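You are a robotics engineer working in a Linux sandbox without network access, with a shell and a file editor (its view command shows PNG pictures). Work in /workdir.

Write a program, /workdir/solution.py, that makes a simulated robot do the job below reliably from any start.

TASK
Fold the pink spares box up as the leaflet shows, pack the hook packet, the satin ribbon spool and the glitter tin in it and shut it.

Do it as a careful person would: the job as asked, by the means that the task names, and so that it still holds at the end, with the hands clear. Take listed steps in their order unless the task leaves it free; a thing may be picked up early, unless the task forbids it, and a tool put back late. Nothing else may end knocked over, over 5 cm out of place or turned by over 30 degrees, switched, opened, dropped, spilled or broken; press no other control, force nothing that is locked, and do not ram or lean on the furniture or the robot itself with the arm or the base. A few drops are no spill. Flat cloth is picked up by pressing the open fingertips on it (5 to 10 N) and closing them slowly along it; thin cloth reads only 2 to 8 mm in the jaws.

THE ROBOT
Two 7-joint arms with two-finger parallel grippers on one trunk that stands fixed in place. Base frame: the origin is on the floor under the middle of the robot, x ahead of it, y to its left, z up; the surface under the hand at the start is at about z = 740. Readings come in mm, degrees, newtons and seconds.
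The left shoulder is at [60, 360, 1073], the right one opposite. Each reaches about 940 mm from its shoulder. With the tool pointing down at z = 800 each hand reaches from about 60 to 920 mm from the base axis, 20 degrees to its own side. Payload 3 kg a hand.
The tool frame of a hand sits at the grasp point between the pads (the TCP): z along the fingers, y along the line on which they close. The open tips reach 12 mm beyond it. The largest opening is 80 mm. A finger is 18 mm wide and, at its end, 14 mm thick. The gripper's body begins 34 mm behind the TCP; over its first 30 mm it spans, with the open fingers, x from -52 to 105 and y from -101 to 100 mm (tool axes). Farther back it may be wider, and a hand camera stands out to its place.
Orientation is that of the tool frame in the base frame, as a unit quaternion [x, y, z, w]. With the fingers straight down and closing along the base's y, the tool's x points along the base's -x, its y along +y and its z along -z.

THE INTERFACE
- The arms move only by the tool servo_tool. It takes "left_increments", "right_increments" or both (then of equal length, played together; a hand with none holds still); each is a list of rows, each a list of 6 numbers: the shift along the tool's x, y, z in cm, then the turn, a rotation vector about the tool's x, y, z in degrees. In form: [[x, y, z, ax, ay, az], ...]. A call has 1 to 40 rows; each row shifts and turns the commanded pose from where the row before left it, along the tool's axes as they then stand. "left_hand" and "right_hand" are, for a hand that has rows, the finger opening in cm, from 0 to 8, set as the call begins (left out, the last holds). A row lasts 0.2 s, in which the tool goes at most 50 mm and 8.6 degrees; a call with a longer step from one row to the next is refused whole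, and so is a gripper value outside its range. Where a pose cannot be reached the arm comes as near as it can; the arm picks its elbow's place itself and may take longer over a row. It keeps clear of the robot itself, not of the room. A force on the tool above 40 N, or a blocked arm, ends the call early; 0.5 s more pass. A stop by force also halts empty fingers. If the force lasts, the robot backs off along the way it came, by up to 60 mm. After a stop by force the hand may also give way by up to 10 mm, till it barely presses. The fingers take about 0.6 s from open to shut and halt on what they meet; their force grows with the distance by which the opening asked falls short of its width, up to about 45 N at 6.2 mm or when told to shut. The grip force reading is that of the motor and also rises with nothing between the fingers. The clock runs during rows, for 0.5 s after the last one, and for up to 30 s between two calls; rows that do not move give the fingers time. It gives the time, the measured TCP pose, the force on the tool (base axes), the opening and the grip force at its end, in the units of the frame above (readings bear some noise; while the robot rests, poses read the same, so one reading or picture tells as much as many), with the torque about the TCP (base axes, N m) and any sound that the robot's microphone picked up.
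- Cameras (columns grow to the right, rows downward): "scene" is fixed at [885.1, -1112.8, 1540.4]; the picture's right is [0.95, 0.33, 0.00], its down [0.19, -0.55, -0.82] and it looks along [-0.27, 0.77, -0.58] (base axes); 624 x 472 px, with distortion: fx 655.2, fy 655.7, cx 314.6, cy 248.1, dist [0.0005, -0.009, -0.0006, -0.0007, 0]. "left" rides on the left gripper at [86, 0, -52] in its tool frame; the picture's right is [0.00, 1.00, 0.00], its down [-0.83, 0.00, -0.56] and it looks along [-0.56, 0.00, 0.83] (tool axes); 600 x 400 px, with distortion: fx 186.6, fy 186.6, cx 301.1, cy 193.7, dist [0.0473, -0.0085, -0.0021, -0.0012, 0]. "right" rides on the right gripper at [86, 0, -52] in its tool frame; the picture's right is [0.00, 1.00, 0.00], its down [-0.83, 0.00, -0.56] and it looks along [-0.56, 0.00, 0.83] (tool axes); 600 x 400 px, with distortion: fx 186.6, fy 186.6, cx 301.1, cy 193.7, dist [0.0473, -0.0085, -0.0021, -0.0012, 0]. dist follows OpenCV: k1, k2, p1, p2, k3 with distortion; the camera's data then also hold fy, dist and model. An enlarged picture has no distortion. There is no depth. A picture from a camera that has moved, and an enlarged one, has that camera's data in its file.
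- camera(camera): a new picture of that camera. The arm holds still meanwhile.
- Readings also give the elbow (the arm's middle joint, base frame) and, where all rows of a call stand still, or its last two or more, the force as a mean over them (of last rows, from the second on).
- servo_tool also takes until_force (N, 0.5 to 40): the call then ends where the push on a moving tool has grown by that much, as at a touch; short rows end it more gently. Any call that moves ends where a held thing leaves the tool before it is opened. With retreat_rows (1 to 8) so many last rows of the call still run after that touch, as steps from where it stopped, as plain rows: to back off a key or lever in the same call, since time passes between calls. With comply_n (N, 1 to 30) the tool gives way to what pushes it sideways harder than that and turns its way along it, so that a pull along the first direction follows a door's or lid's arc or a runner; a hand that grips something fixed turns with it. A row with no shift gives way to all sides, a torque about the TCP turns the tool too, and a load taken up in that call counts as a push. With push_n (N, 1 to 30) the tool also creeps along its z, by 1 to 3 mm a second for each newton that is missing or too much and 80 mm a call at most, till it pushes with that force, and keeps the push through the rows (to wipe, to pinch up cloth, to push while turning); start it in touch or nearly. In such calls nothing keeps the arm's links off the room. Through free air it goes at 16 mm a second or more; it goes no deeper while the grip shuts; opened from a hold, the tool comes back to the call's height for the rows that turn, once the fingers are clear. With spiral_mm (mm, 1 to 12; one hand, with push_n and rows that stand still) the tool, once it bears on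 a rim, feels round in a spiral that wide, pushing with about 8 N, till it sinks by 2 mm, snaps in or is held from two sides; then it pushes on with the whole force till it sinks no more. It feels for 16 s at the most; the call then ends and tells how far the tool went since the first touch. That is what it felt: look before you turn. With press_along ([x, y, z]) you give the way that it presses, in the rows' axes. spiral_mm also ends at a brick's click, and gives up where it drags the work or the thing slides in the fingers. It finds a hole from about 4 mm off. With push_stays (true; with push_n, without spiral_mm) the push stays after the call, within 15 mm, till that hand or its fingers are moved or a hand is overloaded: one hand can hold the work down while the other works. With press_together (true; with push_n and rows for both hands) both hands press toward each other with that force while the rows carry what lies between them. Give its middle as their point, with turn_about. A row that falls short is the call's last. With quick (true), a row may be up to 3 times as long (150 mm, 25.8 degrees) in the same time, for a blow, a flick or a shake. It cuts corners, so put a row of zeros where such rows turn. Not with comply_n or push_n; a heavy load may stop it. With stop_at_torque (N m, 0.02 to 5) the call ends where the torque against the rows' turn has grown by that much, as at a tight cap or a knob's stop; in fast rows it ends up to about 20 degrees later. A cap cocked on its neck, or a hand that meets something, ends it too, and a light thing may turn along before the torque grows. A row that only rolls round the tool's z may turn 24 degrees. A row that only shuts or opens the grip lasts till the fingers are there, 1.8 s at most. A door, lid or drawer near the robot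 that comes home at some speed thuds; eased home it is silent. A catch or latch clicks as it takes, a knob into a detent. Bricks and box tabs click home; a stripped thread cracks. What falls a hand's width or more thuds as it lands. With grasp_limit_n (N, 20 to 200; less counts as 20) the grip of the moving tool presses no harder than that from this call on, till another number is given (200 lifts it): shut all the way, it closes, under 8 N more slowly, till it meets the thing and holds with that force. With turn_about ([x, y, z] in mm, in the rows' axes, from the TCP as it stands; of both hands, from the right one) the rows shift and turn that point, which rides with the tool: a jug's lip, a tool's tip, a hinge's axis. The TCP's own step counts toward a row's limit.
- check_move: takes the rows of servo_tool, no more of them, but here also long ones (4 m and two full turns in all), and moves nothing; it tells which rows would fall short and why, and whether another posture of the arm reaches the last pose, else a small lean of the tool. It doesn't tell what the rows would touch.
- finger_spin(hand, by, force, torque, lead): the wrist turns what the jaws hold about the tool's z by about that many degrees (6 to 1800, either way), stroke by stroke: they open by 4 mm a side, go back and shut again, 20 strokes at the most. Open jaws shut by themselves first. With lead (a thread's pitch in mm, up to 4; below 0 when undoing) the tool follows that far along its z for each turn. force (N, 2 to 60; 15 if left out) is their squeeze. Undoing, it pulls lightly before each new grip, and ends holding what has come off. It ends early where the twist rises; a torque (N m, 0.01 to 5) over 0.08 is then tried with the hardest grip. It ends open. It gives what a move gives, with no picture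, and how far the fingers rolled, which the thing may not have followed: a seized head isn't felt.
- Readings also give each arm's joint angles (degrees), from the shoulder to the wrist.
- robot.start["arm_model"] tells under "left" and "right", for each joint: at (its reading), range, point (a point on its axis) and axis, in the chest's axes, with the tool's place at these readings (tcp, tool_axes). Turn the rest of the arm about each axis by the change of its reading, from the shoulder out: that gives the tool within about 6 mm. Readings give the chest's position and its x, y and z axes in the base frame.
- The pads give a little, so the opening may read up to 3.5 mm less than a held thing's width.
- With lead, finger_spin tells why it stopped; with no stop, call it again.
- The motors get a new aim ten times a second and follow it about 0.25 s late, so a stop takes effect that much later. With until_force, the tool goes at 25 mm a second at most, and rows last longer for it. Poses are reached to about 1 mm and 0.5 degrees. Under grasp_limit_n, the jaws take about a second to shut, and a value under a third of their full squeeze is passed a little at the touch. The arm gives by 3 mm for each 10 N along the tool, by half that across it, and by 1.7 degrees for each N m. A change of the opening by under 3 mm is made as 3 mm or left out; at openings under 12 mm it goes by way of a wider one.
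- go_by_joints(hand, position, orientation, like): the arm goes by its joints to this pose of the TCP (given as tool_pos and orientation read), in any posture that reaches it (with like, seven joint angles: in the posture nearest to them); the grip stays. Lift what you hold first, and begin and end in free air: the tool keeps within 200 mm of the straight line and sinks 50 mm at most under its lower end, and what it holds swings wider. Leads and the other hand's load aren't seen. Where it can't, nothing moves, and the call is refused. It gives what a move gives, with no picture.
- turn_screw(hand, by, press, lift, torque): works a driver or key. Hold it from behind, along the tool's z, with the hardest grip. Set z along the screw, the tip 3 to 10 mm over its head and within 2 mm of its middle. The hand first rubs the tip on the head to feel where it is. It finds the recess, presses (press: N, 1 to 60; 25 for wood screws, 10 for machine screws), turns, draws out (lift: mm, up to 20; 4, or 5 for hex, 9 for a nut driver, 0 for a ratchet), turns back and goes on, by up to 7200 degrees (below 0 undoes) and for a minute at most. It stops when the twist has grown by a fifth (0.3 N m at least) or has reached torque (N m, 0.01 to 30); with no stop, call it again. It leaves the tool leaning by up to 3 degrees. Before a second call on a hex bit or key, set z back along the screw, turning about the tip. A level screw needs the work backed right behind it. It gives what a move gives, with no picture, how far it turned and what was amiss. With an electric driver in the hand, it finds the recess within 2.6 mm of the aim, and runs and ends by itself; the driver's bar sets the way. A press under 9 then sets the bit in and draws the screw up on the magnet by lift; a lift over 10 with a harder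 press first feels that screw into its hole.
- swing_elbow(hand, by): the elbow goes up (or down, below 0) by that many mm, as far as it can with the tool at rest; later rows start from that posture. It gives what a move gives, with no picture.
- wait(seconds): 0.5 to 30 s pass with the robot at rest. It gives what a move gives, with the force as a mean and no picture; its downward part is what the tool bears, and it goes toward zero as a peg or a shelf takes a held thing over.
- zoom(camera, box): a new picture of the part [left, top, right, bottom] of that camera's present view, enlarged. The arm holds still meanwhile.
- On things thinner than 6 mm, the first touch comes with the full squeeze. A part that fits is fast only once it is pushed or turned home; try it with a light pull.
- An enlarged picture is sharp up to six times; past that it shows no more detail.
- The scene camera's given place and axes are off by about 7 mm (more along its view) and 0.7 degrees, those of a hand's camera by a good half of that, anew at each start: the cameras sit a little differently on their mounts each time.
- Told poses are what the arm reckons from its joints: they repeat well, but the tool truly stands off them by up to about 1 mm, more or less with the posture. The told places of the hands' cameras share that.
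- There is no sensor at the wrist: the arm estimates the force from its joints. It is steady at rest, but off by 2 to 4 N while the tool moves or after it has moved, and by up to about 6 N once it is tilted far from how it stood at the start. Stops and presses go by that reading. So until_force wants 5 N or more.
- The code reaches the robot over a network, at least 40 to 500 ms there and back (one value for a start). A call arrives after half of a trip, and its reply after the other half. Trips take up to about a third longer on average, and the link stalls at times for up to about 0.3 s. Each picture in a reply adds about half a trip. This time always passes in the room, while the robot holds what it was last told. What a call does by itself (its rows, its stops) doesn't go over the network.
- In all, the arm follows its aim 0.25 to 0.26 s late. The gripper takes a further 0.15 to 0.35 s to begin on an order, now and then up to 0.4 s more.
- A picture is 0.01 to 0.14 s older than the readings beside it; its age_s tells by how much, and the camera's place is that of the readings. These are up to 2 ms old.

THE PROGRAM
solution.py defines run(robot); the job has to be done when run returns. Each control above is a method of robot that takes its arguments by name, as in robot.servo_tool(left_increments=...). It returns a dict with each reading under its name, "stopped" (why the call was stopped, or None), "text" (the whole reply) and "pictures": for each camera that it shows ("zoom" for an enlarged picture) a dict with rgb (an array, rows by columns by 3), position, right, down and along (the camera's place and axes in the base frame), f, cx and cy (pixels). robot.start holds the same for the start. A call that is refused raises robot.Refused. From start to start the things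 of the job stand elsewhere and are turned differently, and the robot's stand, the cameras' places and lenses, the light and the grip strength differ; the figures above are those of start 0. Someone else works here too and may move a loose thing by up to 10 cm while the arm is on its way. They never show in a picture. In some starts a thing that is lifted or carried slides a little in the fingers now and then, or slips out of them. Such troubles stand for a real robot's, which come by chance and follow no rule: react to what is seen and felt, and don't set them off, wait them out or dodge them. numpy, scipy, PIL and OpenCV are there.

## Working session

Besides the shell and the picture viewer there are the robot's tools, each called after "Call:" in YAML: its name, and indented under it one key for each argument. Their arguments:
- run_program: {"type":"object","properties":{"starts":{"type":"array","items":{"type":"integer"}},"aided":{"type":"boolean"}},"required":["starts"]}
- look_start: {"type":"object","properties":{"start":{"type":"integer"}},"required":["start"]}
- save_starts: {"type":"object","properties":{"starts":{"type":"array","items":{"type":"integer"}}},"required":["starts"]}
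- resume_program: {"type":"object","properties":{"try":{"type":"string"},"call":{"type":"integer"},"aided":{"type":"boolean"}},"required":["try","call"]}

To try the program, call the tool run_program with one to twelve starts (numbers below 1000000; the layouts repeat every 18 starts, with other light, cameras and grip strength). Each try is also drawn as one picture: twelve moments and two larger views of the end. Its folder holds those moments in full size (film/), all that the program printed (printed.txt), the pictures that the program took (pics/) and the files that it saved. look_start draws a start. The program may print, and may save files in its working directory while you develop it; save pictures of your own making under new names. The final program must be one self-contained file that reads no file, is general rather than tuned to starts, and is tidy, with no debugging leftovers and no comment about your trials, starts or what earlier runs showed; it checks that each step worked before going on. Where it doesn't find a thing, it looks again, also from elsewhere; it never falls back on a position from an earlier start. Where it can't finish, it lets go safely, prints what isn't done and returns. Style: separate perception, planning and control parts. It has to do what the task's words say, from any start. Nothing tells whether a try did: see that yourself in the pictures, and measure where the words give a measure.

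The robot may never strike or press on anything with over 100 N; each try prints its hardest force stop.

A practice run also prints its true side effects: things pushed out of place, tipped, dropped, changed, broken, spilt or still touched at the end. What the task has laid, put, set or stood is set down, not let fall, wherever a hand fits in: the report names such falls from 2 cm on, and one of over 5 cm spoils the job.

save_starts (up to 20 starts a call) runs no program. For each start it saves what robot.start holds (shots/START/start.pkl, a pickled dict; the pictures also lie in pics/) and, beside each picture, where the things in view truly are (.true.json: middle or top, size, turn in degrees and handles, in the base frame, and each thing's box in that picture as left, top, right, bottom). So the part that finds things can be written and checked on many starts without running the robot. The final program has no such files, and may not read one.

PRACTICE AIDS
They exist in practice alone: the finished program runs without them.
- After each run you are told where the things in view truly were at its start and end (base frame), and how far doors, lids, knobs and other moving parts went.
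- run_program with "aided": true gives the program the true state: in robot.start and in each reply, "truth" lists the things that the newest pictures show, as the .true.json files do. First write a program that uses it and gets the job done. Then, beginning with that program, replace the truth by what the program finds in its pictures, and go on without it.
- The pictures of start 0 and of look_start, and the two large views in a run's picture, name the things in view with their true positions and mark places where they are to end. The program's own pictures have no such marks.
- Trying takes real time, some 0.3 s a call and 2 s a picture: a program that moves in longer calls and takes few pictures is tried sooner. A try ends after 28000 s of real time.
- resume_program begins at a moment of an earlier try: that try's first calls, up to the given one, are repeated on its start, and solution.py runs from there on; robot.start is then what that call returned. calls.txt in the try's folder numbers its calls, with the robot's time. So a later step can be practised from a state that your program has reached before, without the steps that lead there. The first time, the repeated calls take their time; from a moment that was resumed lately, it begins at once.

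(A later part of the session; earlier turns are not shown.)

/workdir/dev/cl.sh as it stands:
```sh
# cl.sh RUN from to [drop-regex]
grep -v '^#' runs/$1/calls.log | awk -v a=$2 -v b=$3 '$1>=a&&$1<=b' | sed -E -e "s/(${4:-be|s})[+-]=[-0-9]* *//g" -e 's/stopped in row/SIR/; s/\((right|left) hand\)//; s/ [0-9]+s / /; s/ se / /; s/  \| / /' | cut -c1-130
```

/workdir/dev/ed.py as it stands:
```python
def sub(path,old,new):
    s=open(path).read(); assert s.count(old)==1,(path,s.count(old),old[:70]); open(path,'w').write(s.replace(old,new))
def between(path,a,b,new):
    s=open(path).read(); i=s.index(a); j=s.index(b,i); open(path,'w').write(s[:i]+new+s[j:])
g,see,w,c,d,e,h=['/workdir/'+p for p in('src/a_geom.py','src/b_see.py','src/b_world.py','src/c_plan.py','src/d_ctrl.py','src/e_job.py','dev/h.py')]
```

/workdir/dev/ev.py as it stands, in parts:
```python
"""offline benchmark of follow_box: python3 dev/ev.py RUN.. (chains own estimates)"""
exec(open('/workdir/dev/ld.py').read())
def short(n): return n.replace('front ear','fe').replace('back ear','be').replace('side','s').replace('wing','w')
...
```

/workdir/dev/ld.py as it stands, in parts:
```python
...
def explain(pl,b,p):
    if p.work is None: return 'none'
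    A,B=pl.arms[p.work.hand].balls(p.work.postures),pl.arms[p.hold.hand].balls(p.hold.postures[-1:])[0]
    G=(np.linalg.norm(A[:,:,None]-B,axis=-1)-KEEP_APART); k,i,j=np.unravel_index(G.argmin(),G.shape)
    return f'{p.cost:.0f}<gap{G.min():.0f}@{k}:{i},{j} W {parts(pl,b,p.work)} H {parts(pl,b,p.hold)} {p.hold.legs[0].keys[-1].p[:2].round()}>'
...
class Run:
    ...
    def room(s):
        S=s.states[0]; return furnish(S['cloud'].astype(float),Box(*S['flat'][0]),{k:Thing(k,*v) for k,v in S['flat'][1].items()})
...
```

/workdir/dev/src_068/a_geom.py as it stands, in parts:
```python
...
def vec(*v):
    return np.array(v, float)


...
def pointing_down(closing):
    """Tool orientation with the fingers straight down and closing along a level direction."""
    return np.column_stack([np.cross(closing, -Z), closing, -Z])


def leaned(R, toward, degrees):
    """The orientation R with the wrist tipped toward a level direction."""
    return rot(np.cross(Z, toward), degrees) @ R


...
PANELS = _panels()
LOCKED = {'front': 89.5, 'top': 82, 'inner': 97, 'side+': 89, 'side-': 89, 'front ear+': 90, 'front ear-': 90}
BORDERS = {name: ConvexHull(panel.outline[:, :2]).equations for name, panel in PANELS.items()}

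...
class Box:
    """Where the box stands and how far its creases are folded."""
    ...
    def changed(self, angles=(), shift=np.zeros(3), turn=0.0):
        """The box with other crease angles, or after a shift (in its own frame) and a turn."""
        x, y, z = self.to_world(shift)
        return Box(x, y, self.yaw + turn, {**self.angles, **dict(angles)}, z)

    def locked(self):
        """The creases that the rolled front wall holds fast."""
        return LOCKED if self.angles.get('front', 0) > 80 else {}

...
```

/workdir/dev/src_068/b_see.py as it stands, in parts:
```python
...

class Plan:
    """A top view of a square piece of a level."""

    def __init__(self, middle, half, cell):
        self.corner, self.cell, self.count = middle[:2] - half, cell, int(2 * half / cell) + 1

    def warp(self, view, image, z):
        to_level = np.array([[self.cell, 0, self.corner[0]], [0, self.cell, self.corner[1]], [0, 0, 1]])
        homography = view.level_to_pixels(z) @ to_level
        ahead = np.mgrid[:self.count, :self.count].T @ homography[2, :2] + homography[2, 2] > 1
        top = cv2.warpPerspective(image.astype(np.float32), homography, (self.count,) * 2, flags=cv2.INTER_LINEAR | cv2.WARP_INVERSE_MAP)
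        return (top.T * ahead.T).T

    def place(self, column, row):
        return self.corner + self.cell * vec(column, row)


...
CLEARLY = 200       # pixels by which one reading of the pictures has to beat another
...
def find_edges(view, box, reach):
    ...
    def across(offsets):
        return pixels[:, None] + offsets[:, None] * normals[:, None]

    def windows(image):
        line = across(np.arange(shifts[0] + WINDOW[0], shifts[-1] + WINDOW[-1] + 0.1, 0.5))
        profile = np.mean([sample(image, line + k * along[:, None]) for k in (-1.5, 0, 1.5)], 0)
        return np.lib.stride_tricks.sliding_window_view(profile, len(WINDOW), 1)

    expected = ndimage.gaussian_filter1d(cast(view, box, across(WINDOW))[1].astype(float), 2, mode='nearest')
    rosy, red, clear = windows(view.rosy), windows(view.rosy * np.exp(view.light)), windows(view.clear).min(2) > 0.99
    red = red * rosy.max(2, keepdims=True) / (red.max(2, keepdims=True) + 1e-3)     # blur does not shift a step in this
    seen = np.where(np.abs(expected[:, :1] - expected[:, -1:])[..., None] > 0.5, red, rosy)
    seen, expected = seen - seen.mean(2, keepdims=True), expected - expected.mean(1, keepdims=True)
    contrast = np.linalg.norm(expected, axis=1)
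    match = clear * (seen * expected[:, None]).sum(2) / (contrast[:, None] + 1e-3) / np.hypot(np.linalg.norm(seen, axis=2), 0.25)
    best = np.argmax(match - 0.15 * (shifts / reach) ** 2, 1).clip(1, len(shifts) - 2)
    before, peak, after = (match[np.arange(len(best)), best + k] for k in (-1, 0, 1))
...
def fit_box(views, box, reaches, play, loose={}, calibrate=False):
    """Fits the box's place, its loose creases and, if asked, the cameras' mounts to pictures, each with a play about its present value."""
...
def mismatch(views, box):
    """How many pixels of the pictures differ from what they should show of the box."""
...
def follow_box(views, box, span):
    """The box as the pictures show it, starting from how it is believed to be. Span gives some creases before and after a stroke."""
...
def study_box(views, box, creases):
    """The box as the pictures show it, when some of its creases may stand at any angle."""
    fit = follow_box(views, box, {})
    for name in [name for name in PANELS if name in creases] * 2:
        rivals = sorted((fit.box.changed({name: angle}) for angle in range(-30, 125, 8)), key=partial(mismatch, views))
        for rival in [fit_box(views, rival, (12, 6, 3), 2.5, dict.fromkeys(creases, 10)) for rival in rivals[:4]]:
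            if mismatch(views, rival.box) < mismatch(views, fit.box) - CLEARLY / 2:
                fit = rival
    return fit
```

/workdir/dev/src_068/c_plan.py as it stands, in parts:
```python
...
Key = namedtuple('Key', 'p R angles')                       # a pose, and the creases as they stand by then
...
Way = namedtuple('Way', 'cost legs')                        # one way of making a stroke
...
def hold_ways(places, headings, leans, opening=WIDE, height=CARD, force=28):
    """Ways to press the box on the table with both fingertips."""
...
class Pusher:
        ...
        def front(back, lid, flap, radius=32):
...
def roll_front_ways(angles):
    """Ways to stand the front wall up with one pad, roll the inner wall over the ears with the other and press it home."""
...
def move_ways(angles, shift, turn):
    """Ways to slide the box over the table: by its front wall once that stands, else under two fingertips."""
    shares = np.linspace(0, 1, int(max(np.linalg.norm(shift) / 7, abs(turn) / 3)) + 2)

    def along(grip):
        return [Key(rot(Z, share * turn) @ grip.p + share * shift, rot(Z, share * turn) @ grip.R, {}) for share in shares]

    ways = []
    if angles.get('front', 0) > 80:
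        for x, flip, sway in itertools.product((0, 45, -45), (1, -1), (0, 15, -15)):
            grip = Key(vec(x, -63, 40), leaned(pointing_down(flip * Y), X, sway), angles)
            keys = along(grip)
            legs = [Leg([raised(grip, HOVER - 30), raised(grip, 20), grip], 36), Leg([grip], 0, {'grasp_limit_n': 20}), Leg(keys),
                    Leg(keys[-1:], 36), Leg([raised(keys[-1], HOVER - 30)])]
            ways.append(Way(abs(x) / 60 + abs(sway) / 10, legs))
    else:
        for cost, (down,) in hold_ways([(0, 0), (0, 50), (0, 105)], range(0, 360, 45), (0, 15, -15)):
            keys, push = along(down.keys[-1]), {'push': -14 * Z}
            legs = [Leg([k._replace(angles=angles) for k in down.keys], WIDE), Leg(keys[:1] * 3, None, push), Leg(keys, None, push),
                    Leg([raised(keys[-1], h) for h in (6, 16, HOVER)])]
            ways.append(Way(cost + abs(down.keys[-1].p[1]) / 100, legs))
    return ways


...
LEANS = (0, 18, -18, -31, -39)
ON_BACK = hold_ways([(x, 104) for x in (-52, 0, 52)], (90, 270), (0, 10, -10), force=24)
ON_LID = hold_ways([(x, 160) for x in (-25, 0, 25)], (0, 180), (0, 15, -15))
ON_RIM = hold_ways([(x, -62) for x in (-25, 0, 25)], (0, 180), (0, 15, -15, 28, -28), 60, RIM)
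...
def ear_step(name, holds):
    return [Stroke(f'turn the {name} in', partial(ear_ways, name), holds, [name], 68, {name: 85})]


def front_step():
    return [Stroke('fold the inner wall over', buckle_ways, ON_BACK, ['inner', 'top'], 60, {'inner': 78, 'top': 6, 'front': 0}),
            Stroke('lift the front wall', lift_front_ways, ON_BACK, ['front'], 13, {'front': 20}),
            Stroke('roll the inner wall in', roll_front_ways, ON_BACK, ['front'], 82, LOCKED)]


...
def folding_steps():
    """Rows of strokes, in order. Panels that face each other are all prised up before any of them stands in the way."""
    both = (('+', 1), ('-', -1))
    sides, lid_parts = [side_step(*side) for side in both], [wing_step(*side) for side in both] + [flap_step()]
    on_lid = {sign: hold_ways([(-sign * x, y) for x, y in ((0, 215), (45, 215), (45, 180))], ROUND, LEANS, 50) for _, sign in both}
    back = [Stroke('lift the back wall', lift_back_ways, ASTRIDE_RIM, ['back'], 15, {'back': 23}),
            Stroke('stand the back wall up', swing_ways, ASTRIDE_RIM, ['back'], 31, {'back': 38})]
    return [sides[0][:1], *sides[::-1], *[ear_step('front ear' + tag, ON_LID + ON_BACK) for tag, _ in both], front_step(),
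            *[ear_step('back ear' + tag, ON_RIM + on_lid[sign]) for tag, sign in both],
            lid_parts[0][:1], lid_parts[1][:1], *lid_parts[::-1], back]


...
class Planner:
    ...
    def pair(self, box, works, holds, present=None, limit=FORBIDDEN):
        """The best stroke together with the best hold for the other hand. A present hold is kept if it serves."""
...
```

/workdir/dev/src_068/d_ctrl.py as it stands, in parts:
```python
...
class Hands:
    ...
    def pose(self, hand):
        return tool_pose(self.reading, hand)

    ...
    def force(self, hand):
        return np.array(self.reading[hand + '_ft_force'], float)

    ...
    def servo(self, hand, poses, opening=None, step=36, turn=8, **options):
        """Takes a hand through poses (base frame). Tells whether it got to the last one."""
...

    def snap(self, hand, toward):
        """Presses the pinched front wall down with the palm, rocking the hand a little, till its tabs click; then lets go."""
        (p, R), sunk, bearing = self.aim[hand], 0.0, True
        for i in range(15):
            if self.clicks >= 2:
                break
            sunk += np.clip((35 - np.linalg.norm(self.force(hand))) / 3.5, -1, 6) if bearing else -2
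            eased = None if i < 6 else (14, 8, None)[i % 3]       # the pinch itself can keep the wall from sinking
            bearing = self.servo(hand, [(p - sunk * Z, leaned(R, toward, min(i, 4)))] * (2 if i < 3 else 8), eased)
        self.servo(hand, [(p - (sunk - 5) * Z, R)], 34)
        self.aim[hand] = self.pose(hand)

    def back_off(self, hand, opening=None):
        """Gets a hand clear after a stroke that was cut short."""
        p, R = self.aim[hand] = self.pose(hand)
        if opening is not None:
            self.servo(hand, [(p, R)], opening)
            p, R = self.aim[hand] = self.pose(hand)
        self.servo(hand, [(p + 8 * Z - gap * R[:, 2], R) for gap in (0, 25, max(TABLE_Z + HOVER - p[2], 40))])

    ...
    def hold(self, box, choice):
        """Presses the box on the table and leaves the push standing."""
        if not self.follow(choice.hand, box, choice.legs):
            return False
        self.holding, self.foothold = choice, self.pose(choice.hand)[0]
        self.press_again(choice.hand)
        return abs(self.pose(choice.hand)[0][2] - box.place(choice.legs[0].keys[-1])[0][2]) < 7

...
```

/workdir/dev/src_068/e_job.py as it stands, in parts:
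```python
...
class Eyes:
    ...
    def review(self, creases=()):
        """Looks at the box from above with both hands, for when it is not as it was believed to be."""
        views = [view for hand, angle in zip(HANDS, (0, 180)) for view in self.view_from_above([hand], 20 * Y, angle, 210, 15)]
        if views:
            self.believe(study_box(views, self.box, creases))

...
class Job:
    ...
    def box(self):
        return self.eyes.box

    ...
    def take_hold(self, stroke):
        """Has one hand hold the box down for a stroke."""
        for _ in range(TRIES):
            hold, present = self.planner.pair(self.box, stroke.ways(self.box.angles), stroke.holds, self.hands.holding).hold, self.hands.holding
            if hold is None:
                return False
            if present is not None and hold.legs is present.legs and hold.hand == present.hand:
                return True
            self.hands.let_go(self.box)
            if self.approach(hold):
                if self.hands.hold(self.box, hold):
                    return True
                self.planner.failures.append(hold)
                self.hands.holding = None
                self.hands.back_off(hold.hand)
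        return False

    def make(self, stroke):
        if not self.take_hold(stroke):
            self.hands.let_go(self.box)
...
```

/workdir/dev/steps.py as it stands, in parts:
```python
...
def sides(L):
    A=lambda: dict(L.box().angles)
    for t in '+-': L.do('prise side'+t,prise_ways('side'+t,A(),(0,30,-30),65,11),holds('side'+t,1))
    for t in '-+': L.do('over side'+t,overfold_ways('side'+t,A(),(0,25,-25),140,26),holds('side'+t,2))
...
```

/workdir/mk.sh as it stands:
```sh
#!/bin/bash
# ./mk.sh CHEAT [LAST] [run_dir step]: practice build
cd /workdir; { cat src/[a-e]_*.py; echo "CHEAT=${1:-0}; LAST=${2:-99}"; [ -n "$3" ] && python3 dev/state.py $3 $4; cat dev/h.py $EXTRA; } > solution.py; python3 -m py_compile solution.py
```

```bash
cd /workdir/dev && export OMP_NUM_THREADS=1 OPENBLAS_NUM_THREADS=1 && cat > p1.py <<'E'
from ed import *
between(d,"    def snap(self, hand, toward):","    def back_off(",'''    def snap(self, hand, toward):
        """Presses the pinched front wall down with the palm, rocking the hand a little, till its tabs click and it is right home."""
        (p, R), sunk, bearing, opening, home = self.aim[hand], 0.0, True, 8, 0
        for i in range(18):
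            home += self.clicks >= 2
            if home > 3:
                break
            sunk += np.clip((35 - np.linalg.norm(self.force(hand))) / 3.5, -1, 6) if bearing else -2
            before, opening = opening, 14 if home or i >= 6 and i % 3 == 0 else 8       # the pinch itself can keep the wall from sinking
            bearing = self.servo(hand, [(p - sunk * Z, leaned(R, toward, min(i, 4)))] * (2 if i < 3 else 8), None if opening == before else opening)
        self.servo(hand, [(p - (sunk - 5) * Z, R)], 34)
        self.aim[hand] = self.pose(hand)

''')
sub(c,"by its front wall once that stands, else under two fingertips","by a side wall once that is held fast, else under two fingertips")
sub(c,'''        for x, flip, sway in itertools.product((0, 45, -45), (1, -1), (0, 15, -15)):
            grip = Key(vec(x, -63, 40), leaned(pointing_down(flip * Y), X, sway), angles)
''','''        for side, y, flip, sway in itertools.product((1, -1), (-10, -30, 15), (1, -1), (0, 15, -15)):
            grip = Key(vec(side * 86.3, y, 42), leaned(pointing_down(flip * X), Y, sway), angles)
''')
sub(c,"ways.append(Way(abs(x) / 60 + abs(sway) / 10, legs))\n    else:","ways.append(Way(abs(y + 10) / 40 + abs(sway) / 10, legs))\n    else:")
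sub(g,"BORDERS = {","SPRUNG = {'front': 52, 'top': 42, 'inner': 76}        # how the front wall stands if its tabs come out\nBORDERS = {")
sub(see,'''    fit = follow_box(views, box, {})
    for name in [name''','''    fit = follow_box(views, box, {})
    if box.locked():
        sprung = fit_box(views, fit.box.changed(SPRUNG), (12, 6, 3), 8, dict.fromkeys(SPRUNG, 10))
        fit = sprung if mismatch(views, sprung.box) < mismatch(views, fit.box) - 8 * CLEARLY else fit
    for name in [name''')
sub(see,"> 0\n\n\n\nclass Plan:","> 0\n\n\nclass Plan:")
E
python p1.py && cat > sp.py <<'E'
exec(open('/workdir/dev/ld.py').read())
r=Run('068_start46'); pl=r.pl; pl.room=r.room()
for t in r.tracks:
    if t['creases'] and t['expected'][3].get('front',0)>80:
        b=Box(*t['est']).changed(SPRUNG)
        for holds in(ON_BACK,ON_LID,hold_ways([(x, 170) for x in (-44, 0, 44)], range(0, 360, 30), LEANS, 50)):
            p=pl.pair(b,roll_front_ways(b.angles),holds); print(t['views'],explain(pl,b,p))
E
python sp.py
```

```text
[226, 227] 4<gap17@38:34,30 W r4 card1 tab41 mar42j2 room34 z[-0. -6.] H l0 card15 tab49 mar56j2 room99 z[-0. -0.] [ 52. 104.]>
[226, 227] 3<gap42@32:35,30 W r3 card1 tab41 mar37j2 room41 z[-0. -6.] H l1 card30 tab36 mar44j6 room99 z[-0.  3.] [ 25. 154.]>
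[226, 227] 3<gap27@32:34,30 W r3 card1 tab41 mar37j2 room41 z[-0. -6.] H l0 card8 tab49 mar53j4 room99 z[-0. -0.] [ 44. 170.]>
[250, 251] 11<gap4@30:34,30 W r5 card1 tab40 mar33j2 room31 z[ 2. -6.] H l0 card16 tab45 mar54j2 room99 z[ 2. -0.] [ -7. 104.]>
[250, 251] 3<gap42@32:36,31 W r3 card1 tab41 mar34j2 room45 z[-0. -6.] H l1 card33 tab36 mar44j6 room99 z[-0.  3.] [ 25. 154.]>
[250, 251] 3<gap26@32:34,30 W r3 card1 tab41 mar34j2 room45 z[-0. -6.] H l0 card8 tab49 mar53j4 room99 z[-0. -0.] [ 44. 170.]>
[270, 271] 11<gap5@30:34,30 W r5 card1 tab40 mar36j2 room32 z[ 2. -6.] H l0 card16 tab45 mar54j2 room99 z[ 2. -0.] [ -7. 104.]>
[270, 271] 3<gap25@32:16,23 W r3 card1 tab41 mar37j2 room43 z[-0. -6.] H l1 card38 tab47 mar44j6 room99 z[0. 3.] [ 25. 154.]>
[270, 271] 3<gap27@32:34,30 W r3 card1 tab41 mar37j2 room43 z[-0. -6.] H l0 card15 tab49 mar52j4 room99 z[-0. -0.] [ 44. 170.]>
[303, 304] none
[303, 304] 3<gap25@32:16,23 W r3 card1 tab41 mar44j2 room34 z[-0. -6.] H l1 card32 tab47 mar47j6 room99 z[0. 3.] [ 25. 154.]>
[303, 304] 3<gap24@38:34,30 W r3 card1 tab41 mar41j2 room34 z[-0. -6.] H l0 card36 tab49 mar57j4 room99 z[-0. -0.] [ 44. 170.]>
[338, 339] 10<gap6@32:34,30 W r4 card1 tab41 mar39j2 room42 z[-0. -6.] H l0 card16 tab45 mar57j2 room99 z[ 2. -0.] [ -7. 104.]>
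[338, 339] 3<gap25@32:16,23 W r3 card1 tab41 mar29j2 room56 z[-0. -6.] H l1 card32 tab47 mar38j4 room99 z[0. 3.] [ 25. 154.]>
[338, 339] 3<gap31@32:34,30 W r3 card1 tab41 mar30j2 room56 z[-0. -6.] H l0 card36 tab49 mar46j4 room99 z[-0. -0.] [ 44. 170.]>
[376, 377] none
[376, 377] 4<gap37@32:16,23 W r3 card1 tab41 mar15j2 room23 z[-0. -6.] H l1 card32 tab47 mar49j6 room99 z[0. 3.] [ 25. 154.]>
[376, 377] 4<gap34@32:34,30 W r4 card1 tab41 mar15j2 room23 z[-0. -6.] H l0 card15 tab49 mar56j2 room99 z[-0. -0.] [ 44. 170.]>
[398, 399] none
[398, 399] 4<gap37@32:16,23 W r3 card1 tab41 mar17j2 room23 z[-0. -6.] H l1 card32 tab47 mar49j6 room99 z[0. 3.] [ 25. 154.]>
[398, 399] 4<gap35@32:34,30 W r4 card1 tab41 mar17j2 room23 z[-0. -6.] H l0 card21 tab49 mar57j2 room99 z[-0. -0.] [ 44. 170.]>
[466, 467] none
[466, 467] 4<gap37@32:16,23 W r3 card1 tab41 mar19j2 room23 z[-0. -6.] H l1 card13 tab47 mar49j6 room99 z[0. 3.] [ 25. 154.]>
[466, 467] 4<gap32@32:9,23 W r4 card1 tab41 mar19j2 room23 z[-0. -6.] H l0 card28 tab49 mar32j7 room99 z[-0. -0.] [ 44. 170.]>
```

```bash
cd /workdir/dev && export OMP_NUM_THREADS=1 OPENBLAS_NUM_THREADS=1 && (python s5.py 0 1 2 3 4 5 6 7 8 > /tmp/a.txt & python s5.py 9 10 11 12 13 14 15 16 17 > /tmp/b.txt; wait); cat /tmp/a.txt /tmp/b.txt
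```

```text
0 s+:3r s-:6r :5r s+:2r MOVE[28. 28.]0(0) fe+:3r fe-:0r inner:1r :1r :4r be+:2r be-:1r w+:4l w-:5r flap:3l :1l w-:2r w+:4l back:3l :1l hook:0+1r/0,0,s0 sati:0+1r/0,0,s0 glit:0+2r/0,0,s0 MOVE[28. 28.]0(0) lid:7l 37s
1 s+:2l s-:3r :0r s+:1l fe+:2l fe-:0r inner:0r :0r :3r be+:5l be-:7r w+:8l MOVE[ -0. -85.]0(0) w-:5r MOVE[ -0. -40.]0(0) flap:3l :2l w-:1r w+:1l back:2l :4r hook:1+2l/1,0,s0 sati:1+0r/0,11,s0 glit:0+1l/0,0,s0 lid:5r 47s
2 s+:3r s-:3l :1l s+:2r fe+:2l fe-:1l inner:1l :1l :4l be+:2r be-:1l MOVE[-28. -28.]0(0) w+:3r w-:7r flap:2r :2r w-:2r w+:3r back:1r :0r hook:0+1r/0,0,s0 sati:0+1r/0,0,s0 glit:7+0r/0,-28,s0 lid:3r 36s
3 s+:3l s-:2r :1r s+:2l fe+:1r fe-:0r inner:1r :0r :4r be+:2r be-:2r w+:4l w-:10r flap:3l :1l w-:8l w+:1l back:1l :2l hook:0+1l/0,0,s0 sati:0+1r/0,0,s0 glit:0+2r/0,0,s0 lid:4l 38s
4 s+:3l s-:5r :3r s+:1l fe+:1r fe-:0r inner:1r :0r :4r be+:2r be-:2r w+:4l w-:7r MOVE[-28. -28.]0(0) flap:4l :1l w-:3l w+:2l back:1l :4l hook:0+1r/0,0,s0 sati:0+1r/0,0,s0 glit:0+2r/0,0,s0 MOVE[28. 28.]0(0) lid:6l 42s
5 s+:2l s-:3r :0r s+:1l fe+:1l fe-:0r inner:1l :1r :5r be+:2l be-:4r w+:6l w-:10r MOVE[ -0. -85.]0(0) flap:12r :3r w-:1r w+:3l back:2r :6r hook:1+0l/0,-11,s0 sati:0+1l/0,0,s0 glit:0+2l/0,0,s0 MOVE[-40.   0.]0(0) lid:3r 45s
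6 s+:3l s-:3r :1r s+:1l fe+:1r fe-:0r inner:1r :1r :4r be+:3r be-:1r w+:6l MOVE[40.  0.]0(0) w-:12r flap:3l :3l w-:4r w+:0l back:1l :2l hook:0+2r/1,0,s0 sati:0+1l/0,0,s0 glit:0+1l/0,0,s0 lid:2l 36s
7 s+:3l s-:2r :1r s+:0l fe+:2l fe-:0r inner:2r :1r :6r be+:2l be-:2r w+:4l MOVE[40.  0.]0(0) w-:6r MOVE[-28. -28.]0(0) flap:6r :3l w-:1r w+:1l back:1l :2l hook:7+0r/0,-35,s0 sati:0+1l/0,0,s0 glit:4+0l/0,-28,s0 MOVE[28. 28.]0(0) lid:4l 44s
8 s+:3l s-:3r :3r s+:2l fe+:1r fe-:0r inner:1r :1r :4r be+:2r be-:1r w+:4l w-:8r flap:5l :3l w-:5r w+:1l MOVE[28. 28.]0(0) back:2l :2l hook:1+0r/0,11,s0 sati:0+1r/0,0,s0 glit:0+2r/0,0,s0 MOVE[28. 28.]0(0) lid:4l 37s
9 s+:3l s-:4r :2r s+:5r fe+:1r fe-:1r inner:1r :0r :4r be+:3r be-:1r w+:3l w-:5r flap:2l :1l w-:2r w+:3l back:3l :3l hook:1+1r/0,0,s0 sati:2+0r/0,11,s0 glit:1+2l/0,0,s0 lid:4l 35s
10 s+:3l s-:3r :1r s+:0l fe+:1r fe-:0r inner:1r :1r :5r be+:3r be-:1r MOVE[-40.   0.]0(0) w+:11l MOVE[85.  0.]0(0) w-:4r MOVE[-28. -28.]0(0) flap:10r :3l w-:2r w+:0l back:1l :2l hook:0+1r/0,0,s0 sati:0+1r/0,0,s0 glit:0+2r/0,0,s0 lid:3l 59s
11 s+:2l s-:9r :2r MOVE[28. 28.]0(0) s+:5l fe+:2r fe-:0r inner:1r :1r :4r be+:2r be-:1r w+:3l w-:5r flap:2l :1l w-:2r w+:2l back:3l :2l hook:3+0r/1,-21,s0 sati:0+1l/0,0,s0 glit:6+0r/0,-35,s0 MOVE[28. 28.]0(0) lid:3l 43s
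12 s+:3l s-:3r :1r s+:1l fe+:1r fe-:0r inner:1r :2r :5r be+:3l be-:3r w+:8l MOVE[85.  0.]0(0) w-:5r flap:8l :3l w-:5r w+:1l back:1l :2l hook:0+2r/1,0,s0 sati:0+1l/0,0,s0 glit:0+1r/0,0,s0 lid:3l 46s
13 s+:2l MOVE[ -0. -40.]0(0) s-:11r :3r s+:1l fe+:2r fe-:0r inner:1r :1r :4r be+:2r be-:1r w+:4l MOVE[40.  0.]0(0) w-:4r flap:2l :1l w-:1r w+:1l MOVE[ 0. 40.]0(0) back:2l :4l hook:0+1r/0,0,s0 sati:0+1r/0,0,s0 glit:3+0r/0,-21,s0 MOVE[28. 28.]20(0) lid:3l [17s] 55s
14 MOVE[-40.   0.]0(0) s+:4r s-:4l :2l s+:4r fe+:2l fe-:1l inner:1l :1l :5l be+:1r be-:1l w+:7r w-:5r flap:4r :3r w-:4r MOVE[-28. -28.]0(0) w+:2r back:1r :0r hook:1+1r/1,11,s0 sati:0+1l/0,0,s0 glit:0+1r/0,0,s0 lid:3r 33s
15 s+:3l s-:3r :1r s+:1l fe+:1r fe-:0r inner:1r :2r :6r be+:3r be-:1r w+:7l MOVE[40.  0.]0(0) w-:6r flap:3l :3l w-:3r w+:0l back:1l :2l hook:0+1r/0,0,s0 sati:0+1l/0,0,s0 glit:0+2l/0,0,s0 lid:3l 36s
16 s+:2l s-:3r :1r s+:2l fe+:1r fe-:0r inner:1r :1r :4r be+:2r be-:1r w+:3l w-:5r MOVE[ -0. -40.]0(0) flap:7l :1l w-:2r w+:4l MOVE[28. 28.]0(0) back:7l :2l FETCH[-66. -24.](2) hook:1+0r/0,-11,s0 sati:2+0r/0,11,s0 glit:1+1r/0,11,s0 MOVE[60. 60.]0(0) lid:4l 59s
17 s+:3l s-:3r :2r s+:2l fe+:1r fe-:0r inner:0r :1r :4r be+:3r be-:1r w+:3l w-:5r flap:2l :1l w-:2r w+:3l back:1l :3l hook:4+0r/0,-28,s0 sati:0+1l/0,0,s0 glit:1+1l/0,11,s0 lid:4l 35s
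```

```bash
cd /workdir/dev && export OMP_NUM_THREADS=1 OPENBLAS_NUM_THREADS=1 && cat > p1.py <<'E'
from ed import *
sub(c,"""roll_front_ways, ON_BACK, ['front'], 82, LOCKED)]""","""roll_front_ways, ON_BACK + [Way(cost + 8, legs) for cost, legs in ON_LID], ['front'], 82, LOCKED)]""")
between(c,"    return [sides[0][:1], *sides[::-1]","\n\n\nSHUT = ","""    front = front_step()
    later = [*[ear_step('back ear' + tag, ON_RIM + on_lid[sign]) for tag, sign in both], lid_parts[0][:1], lid_parts[1][:1], *lid_parts[::-1], back]
    return [sides[0][:1], *sides[::-1], *[ear_step('front ear' + tag, ON_LID + ON_BACK) for tag, _ in both], front,
            *[front[-1:] + strokes for strokes in later]]        # should the front wall spring open, it is rolled in again first""")
sub(e,"""                self.hands.holding = None
                self.hands.back_off(hold.hand)
        return False
""","""                self.hands.holding = None
                self.hands.back_off(hold.hand)
                self.eyes.review()
                break
        return False
""")
E
python p1.py; cat state.py; cd ..; ./mk.sh 0 99 runs/068_start46 12; grep -n "step 12" runs/068_start46/calls.log
```

```text
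import sys,pickle,zlib,base64
f=open(f'/workdir/runs/{sys.argv[1]}/data.pkl','rb')
while True:
    d=pickle.load(f)
    if d['kind']=='state' and d['count']==int(sys.argv[2]): break
print('STATE=',base64.b64encode(zlib.compress(pickle.dumps(d)))); print('resume at call',d['n'],file=sys.stderr)
388:#399 step 12 real 1607Traceback (most recent call last):
  File "/workdir/dev/state.py", line 2, in <module>
    f=open(f'/workdir/runs/{sys.argv[1]}/data.pkl','rb')
FileNotFoundError: [Errno 2] No such file or directory: '/workdir/runs/runs/068_start46/data.pkl'
```

```bash
cd /workdir; ./mk.sh 0 99 068_start46 12; ls runs | tail -3
```

```text
068_start45
068_start46
068_start53
resume at call 399
```

Call:
resume_program:
  try: "068_start46"
  call: 399
  aided: true

```text
start 46: the program ran to its end; ended at 1456 s after 255 calls; force stops 1, the hardest at 40 N; side effects: none; picture: runs/069_start46/film.png
truly, at the start (base frame, mm): pink spares box middle [592.0, -163.0, 741.0], turned 76.0 degrees; hook packet middle [810.0, -267.0, 749.0], turned 3.0 degrees; pink spares box inside top [591.0, -163.0, 743.0], turned 76.0 degrees; satin ribbon spool middle [715.0, -19.0, 749.0], turned 48.0 degrees; glitter tin middle [767.0, -81.0, 749.0], turned -78.0 degrees; pink spares box left side middle [565.0, -272.0, 741.0], turned to -0.0 degrees (shut 90.0, open 0.0); pink spares box left back ear middle [476.0, -249.0, 741.0], turned to 0.0 degrees (shut 90.0, open 0.0); pink spares box left front ear middle [655.0, -294.0, 741.0], turned to -0.0 degrees (shut 90.0, open 0.0); pink spares box back wall middle [503.0, -140.0, 741.0], turned to -0.0 degrees (shut 90.0, open 0.0); pink spares box left lid wing middle [391.0, -216.0, 741.0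], turned to 0.0 degrees (shut 90.0, open 0.0); pink spares box front wall middle [682.0, -186.0, 741.0], turned to -0.0 degrees (shut 90.0, open 0.0); pink spares box wall top middle [710.0, -193.0, 741.0], turned to -0.0 degrees (shut 90.0, open 0.0); box leaflet middle [865.0, 31.0, 873.0], turned -45.0 degrees; pink spares box inner wall middle [737.0, -200.0, 741.0], turned to -0.0 degrees (shut 90.0, open 0.0); pink spares box lid middle [419.0, -119.0, 741.0], turned to -0.0 degrees (shut 90.0, open 0.0); pink spares box right side middle [620.0, -54.0, 741.0], turned to -0.0 degrees (shut 90.0, open 0.0)
truly, at the end (base frame, mm): pink spares box middle [655.0, -108.0, 741.0], turned 73.0 degrees; pink spares box inside top [654.0, -107.0, 743.0], turned 73.0 degrees; pink spares box left lid wing middle [627.0, -185.0, 772.0], turned to 90.2 degrees (shut 90.0, open 0.0); pink spares box left side middle [630.0, -191.0, 767.0], turned to 89.7 degrees (shut 90.0, open 0.0); pink spares box lid middle [649.0, -106.0, 791.0], turned to 94.1 degrees (shut 90.0, open 0.0); pink spares box back wall middle [591.0, -88.0, 767.0], turned to 87.6 degrees (shut 90.0, open 0.0); pink spares box wall top middle [716.0, -126.0, 792.0], turned to 91.2 degrees (shut 90.0, open 0.0)
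truly, parts that move: pink spares box left side turns from 90 (shut) to 0 (open) degrees: -0 at the start, -0 to 156.6 on the way, 89.7 at the end; pink spares box left back ear turns from 90 (shut) to 0 (open) degrees: 0 at the start, -64.3 to 146.2 on the way, 89.5 at the end; pink spares box left front ear turns from 90 (shut) to 0 (open) degrees: -0 at the start, -56.2 to 145.4 on the way, 89.6 at the end; pink spares box back wall turns from 90 (shut) to 0 (open) degrees: -0 at the start, -2.9 to 87.6 on the way, 87.6 at the end; pink spares box left lid wing turns from 90 (shut) to 0 (open) degrees: 0 at the start, 0 to 155.5 on the way, 90.2 at the end; pink spares box front wall turns from 90 (shut) to 0 (open) degrees: -0 at the start, -0.2 to 90.6 on the way, 89.4 at the end; pink spares box wall top turns from 90 (shut) to 0 (open) degrees: -0 at the start, -0 to 94.1 on the way, 91.2 at the end; pink spares box inner wall turns from 90 (shut) to 0 (open) degrees: -0 at the start, -0 to 138.8 on the way, 88 at the end
```

```bash
cd /workdir; cat runs/069_start46/log.txt | cut -c1-140; a=$(grep "ROLL THE" runs/069_start46/log.txt | head -1 | sed 's/#\([0-9]*\).*/\1/'); sh dev/cl.sh 069_start46 $((a+10)) $((a+42)) 'be|s|w|fe'
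```

```text
#403 918s FOLD THE WING- OVER
#415 942s   see r moved 21 off 20.6 sup 0.72 inner 97/77
#427 966s   REVIEW off 0.2 sup 0.92
#427 966s ROLL THE INNER WALL IN
#460 1036s ! r heard:click, click
#465 1048s   ok r cost 3 hold [-25 154] [-0 -10 3]
#467 1048s   see lr moved 1 off 0.8 sup 0.80 front 90/90 top 82/93 inner 97/86
#467 1048s FOLD THE WING- OVER
#486 1096s   ok r cost 2 hold [42 150] [9 -5 0]
#488 1096s   see lr moved 2 off 2.2 sup 0.82 w- 95/91 inner 97/87
#488 1096s FOLD THE WING+ OVER
#511 1152s   ok l cost 0 hold [-42 190] [-10 0 0]
#513 1152s   see lr moved 1 off 2.8 sup 0.84 w+ 94/91 inner 97/87
#513 1152s LIFT THE BACK WALL
#537 1208s   ok l cost 0 hold [-63 -59] [-7 -7 -3]
#539 1208s   see lr moved 1 off 0.5 sup 0.95 back 23/nan inner 97/87 top 82/92
#539 1208s STAND THE BACK WALL UP
#548 1236s   ok l cost 0 hold [-63 -59] [-7 -7 -3]
#550 1236s   see lr moved 2 off 1.3 sup 0.93 back 41/nan inner 97/87 top 82/93
#553 1246s PICK hook packet
#556 1258s   spot hook True [811 -268] [810 -267 749]
#561 1269s   ok r cost 0
#561 1269s    ('right', (0, 0)) cost 1 58.6
#570 1283s   in box hook [-11 32] [-11 34 12]
#570 1283s PICK satin ribbon spool
#574 1292s   spot sati True [717 -18] [715 -19 749]
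#578 1301s   ok r cost 0
#578 1301s    ('right', (0, 0)) cost 1 48.9
#587 1314s   in box sati [-14 -16] [-14 -16 12]
#587 1314s PICK glitter tin
#591 1322s   spot glit True [767 -81] [767 -81 749]
#595 1330s   ok r cost 0
#595 1330s    ('right', (0, 0)) cost 2 39.5
#604 1343s   in box glit [49 3] [48 2 12]
#604 1343s MOVE [40 0] 0 2s
#615 1370s   ok l cost 0
#616 1370s SHUT THE LID
#616 1370s MOVE [40 0] 0 2s
#627 1396s   ok r cost 0
#628 1396s SHUT THE LID
#649 1445s   ok l cost 1 hold [-84 -73] [5 5 7]
#651 1445s   see lr moved 3 off 2.1 sup 0.72 back 88/88 lid 93/94 flap 86/86 inner 97/88 top 82/91
#651 1445s DONE back=88 be+=89 flap=86 front=89 fe+=90 fe-=90 inner=88 lid=94 s+=90 top=91 w+=90
#654 1456s end real 929
437 l 4 [-26 153 17] F [7 8 28] w80 H1 [636 -189 75] flap=58 inner=77 
438 l 3 [-26 153 17] F [0 1 26] w80 H1 [636 -189 75] flap=58 inner=77 
439 r 13 [-25 -86 160] F [-0 -1 -0] w50 H28 [636 -189 75] flap=58 front=52 inner=77 top=41 
441 r 1 [-26 -87 159] F [-0 -0 -1] w80 H29 [636 -190 75] flap=58 front=52 inner=77 top=41 
442 r 4 [-25 -86 69] F [-1 -1 0] w80 H28 [636 -190 75] flap=58 front=52 inner=77 top=41 
443 r 14 [-25 -46 81] F [-0 -4 -1] w80 H29 [636 -190 75] flap=58 front=86 inner=77 top=41 
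444 r 1 [-25 -53 78] F [0 -2 0] w66 H28 [636 -190 75] flap=58 front=85 inner=77 top=41 
445 r 1 [-25 -56 75] F [-1 -3 -0] w56 H28 [636 -190 75] flap=58 front=85 inner=77 top=41 
446 r 1 [-25 -60 72] F [1 -3 0] w47 H28 [636 -190 75] flap=58 front=85 inner=77 top=41 
447 r 1 [-25 -64 69] F [-0 -3 -0] w36 H28 [636 -190 75] back=2 flap=58 front=85 inner=77 top=41 
448 r 5 [-25 -57 57] F [0 -4 -0] w36 H29 [636 -190 75] flap=58 front=89 inner=77 top=41 
449 wa r 0 [-25 -57 57] F [-1 -4 0] w36 H28 [636 -190 75] flap=58 front=89 inner=77 top=41 
450 r 2 [-25 -59 51] F [-1 -4 -1] w30 H29 [636 -190 75] flap=58 front=88 inner=82 top=45 
451 r 2 [-25 -60 45] F [0 -4 1] w24 H28 [636 -190 75] flap=58 front=88 inner=95 top=50 
452 r 2 [-25 -61 37] F [2 -2 -0] w18 H29 [636 -190 75] flap=58 front=89 inner=107 top=56 
453 r 2 [-25 -62 29] F [0 -3 1] w14 H29 [636 -190 75] flap=58 front=90 inner=112 top=60 
454 r 4 [-25 -64 30] F [-0 -7 0] w9 H29 [636 -190 75] flap=58 front=90 inner=118 top=62 
455 r 2 [-25 -64 29] F [-2 -4 11] w9 H28 [636 -190 75] flap=58 front=90 inner=118 top=62 
456 r 2 [-25 -64 26] F [-2 -2 17] w9 H28 [636 -190 75] flap=58 front=90 inner=117 top=62 
457 r 2 [-24 -64 22] F [-4 -2 20] w9 H28 [636 -190 75] flap=58 front=90 inner=114 top=66 
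458 r 8 [-24 -64 22] F [-6 3 27] w10 H27 [636 -190 75] flap=58 front=90 inner=107 top=73 
459 r 8 [-24 -64 21] F [-4 5 30] w10 H27 [636 -190 75] flap=58 front=90 inner=101 top=79 
460 r 8 [-24 -64 21] F [-4 7 34] w10 H27 heard:click, click | [636 -190 75] flap=58 front=90 inner=100 top=80 
461 r 8 [-24 -65 20] F [-3 2 31] w14 H27 [636 -190 75] flap=58 front=90 inner=89 top=92 
462 r 8 [-24 -65 20] F [-6 3 33] w14 H27 [636 -190 75] flap=58 front=90 inner=87 top=94 
463 r 8 [-24 -66 20] F [-5 2 33] w14 H27 [636 -190 75] flap=58 front=90 inner=86 top=94 
464 r 1 [-24 -64 20] F [-3 3 25] w34 H27 [636 -190 75] back=-3 flap=58 front=89 inner=86 lid=2 top=94 
465 r 4 [-26 -61 125] F [-0 -1 -1] w34 H27 [636 -190 75] flap=58 front=89 inner=86 top=93 
468 r 3 [-54 -56 148] F [0 0 -1] w34 H28 [636 -190 75] flap=58 front=90 inner=86 top=93 
469 go r 0 [-54 -56 160] F [0 -1 -1] w34 H28 [636 -190 75] flap=58 front=90 inner=86 top=93 
```

View /workdir/runs/069_start46/film.png

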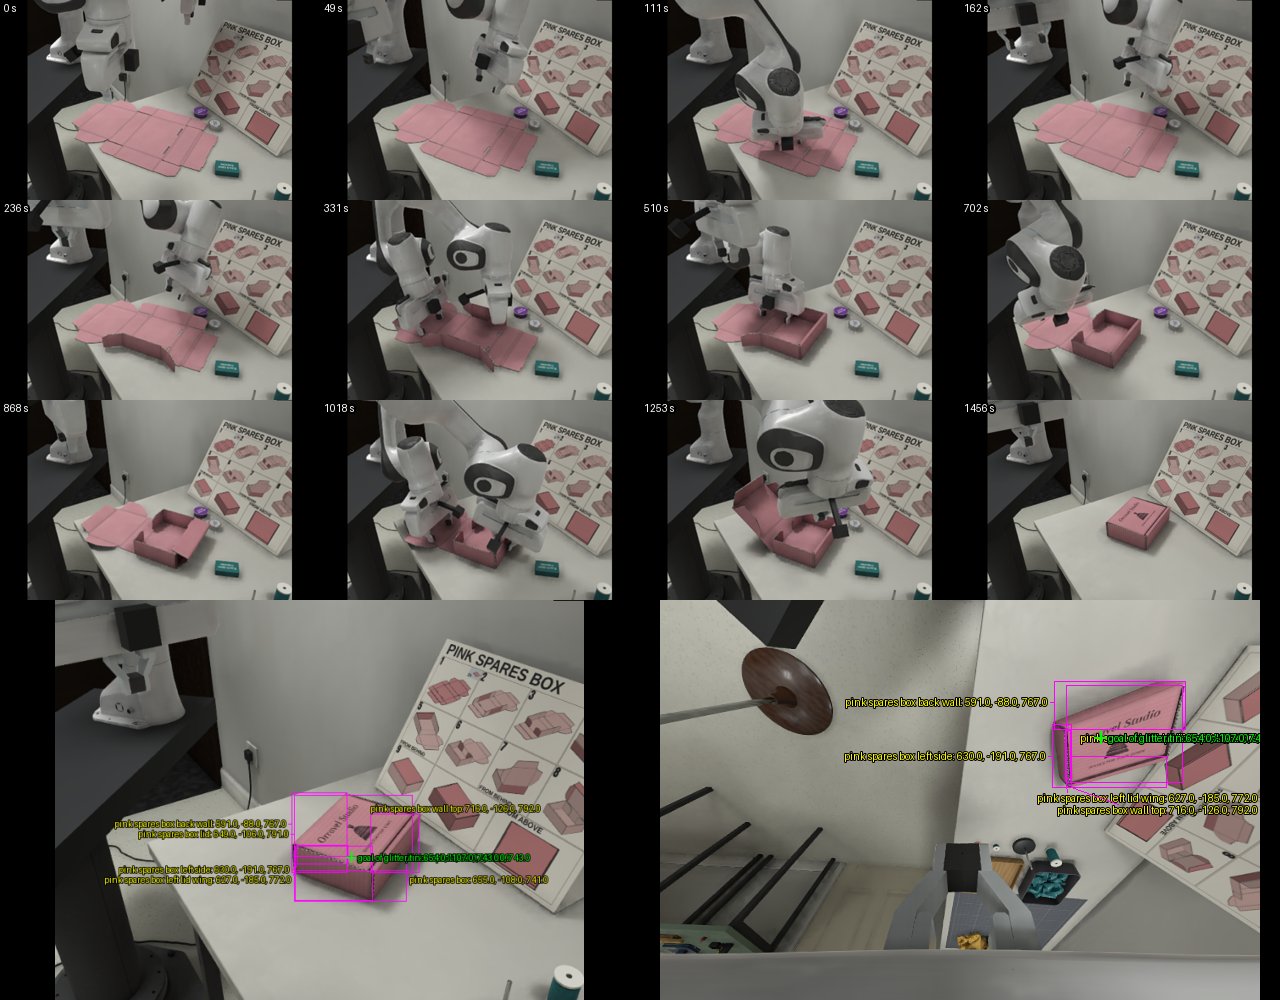

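```bash
cd /workdir/dev && cat > p1.py <<'E'
from ed import *
sub(d,"if home > 3:","if home > 2:")
sub(g,"'top': 82, 'inner': 97,","'top': 90, 'inner': 89,")
E
python p1.py; cd ..; ./mk.sh 0; mkdir -p dev/src_070; cp src/*.py dev/src_070/
```

```text
(no output)
```

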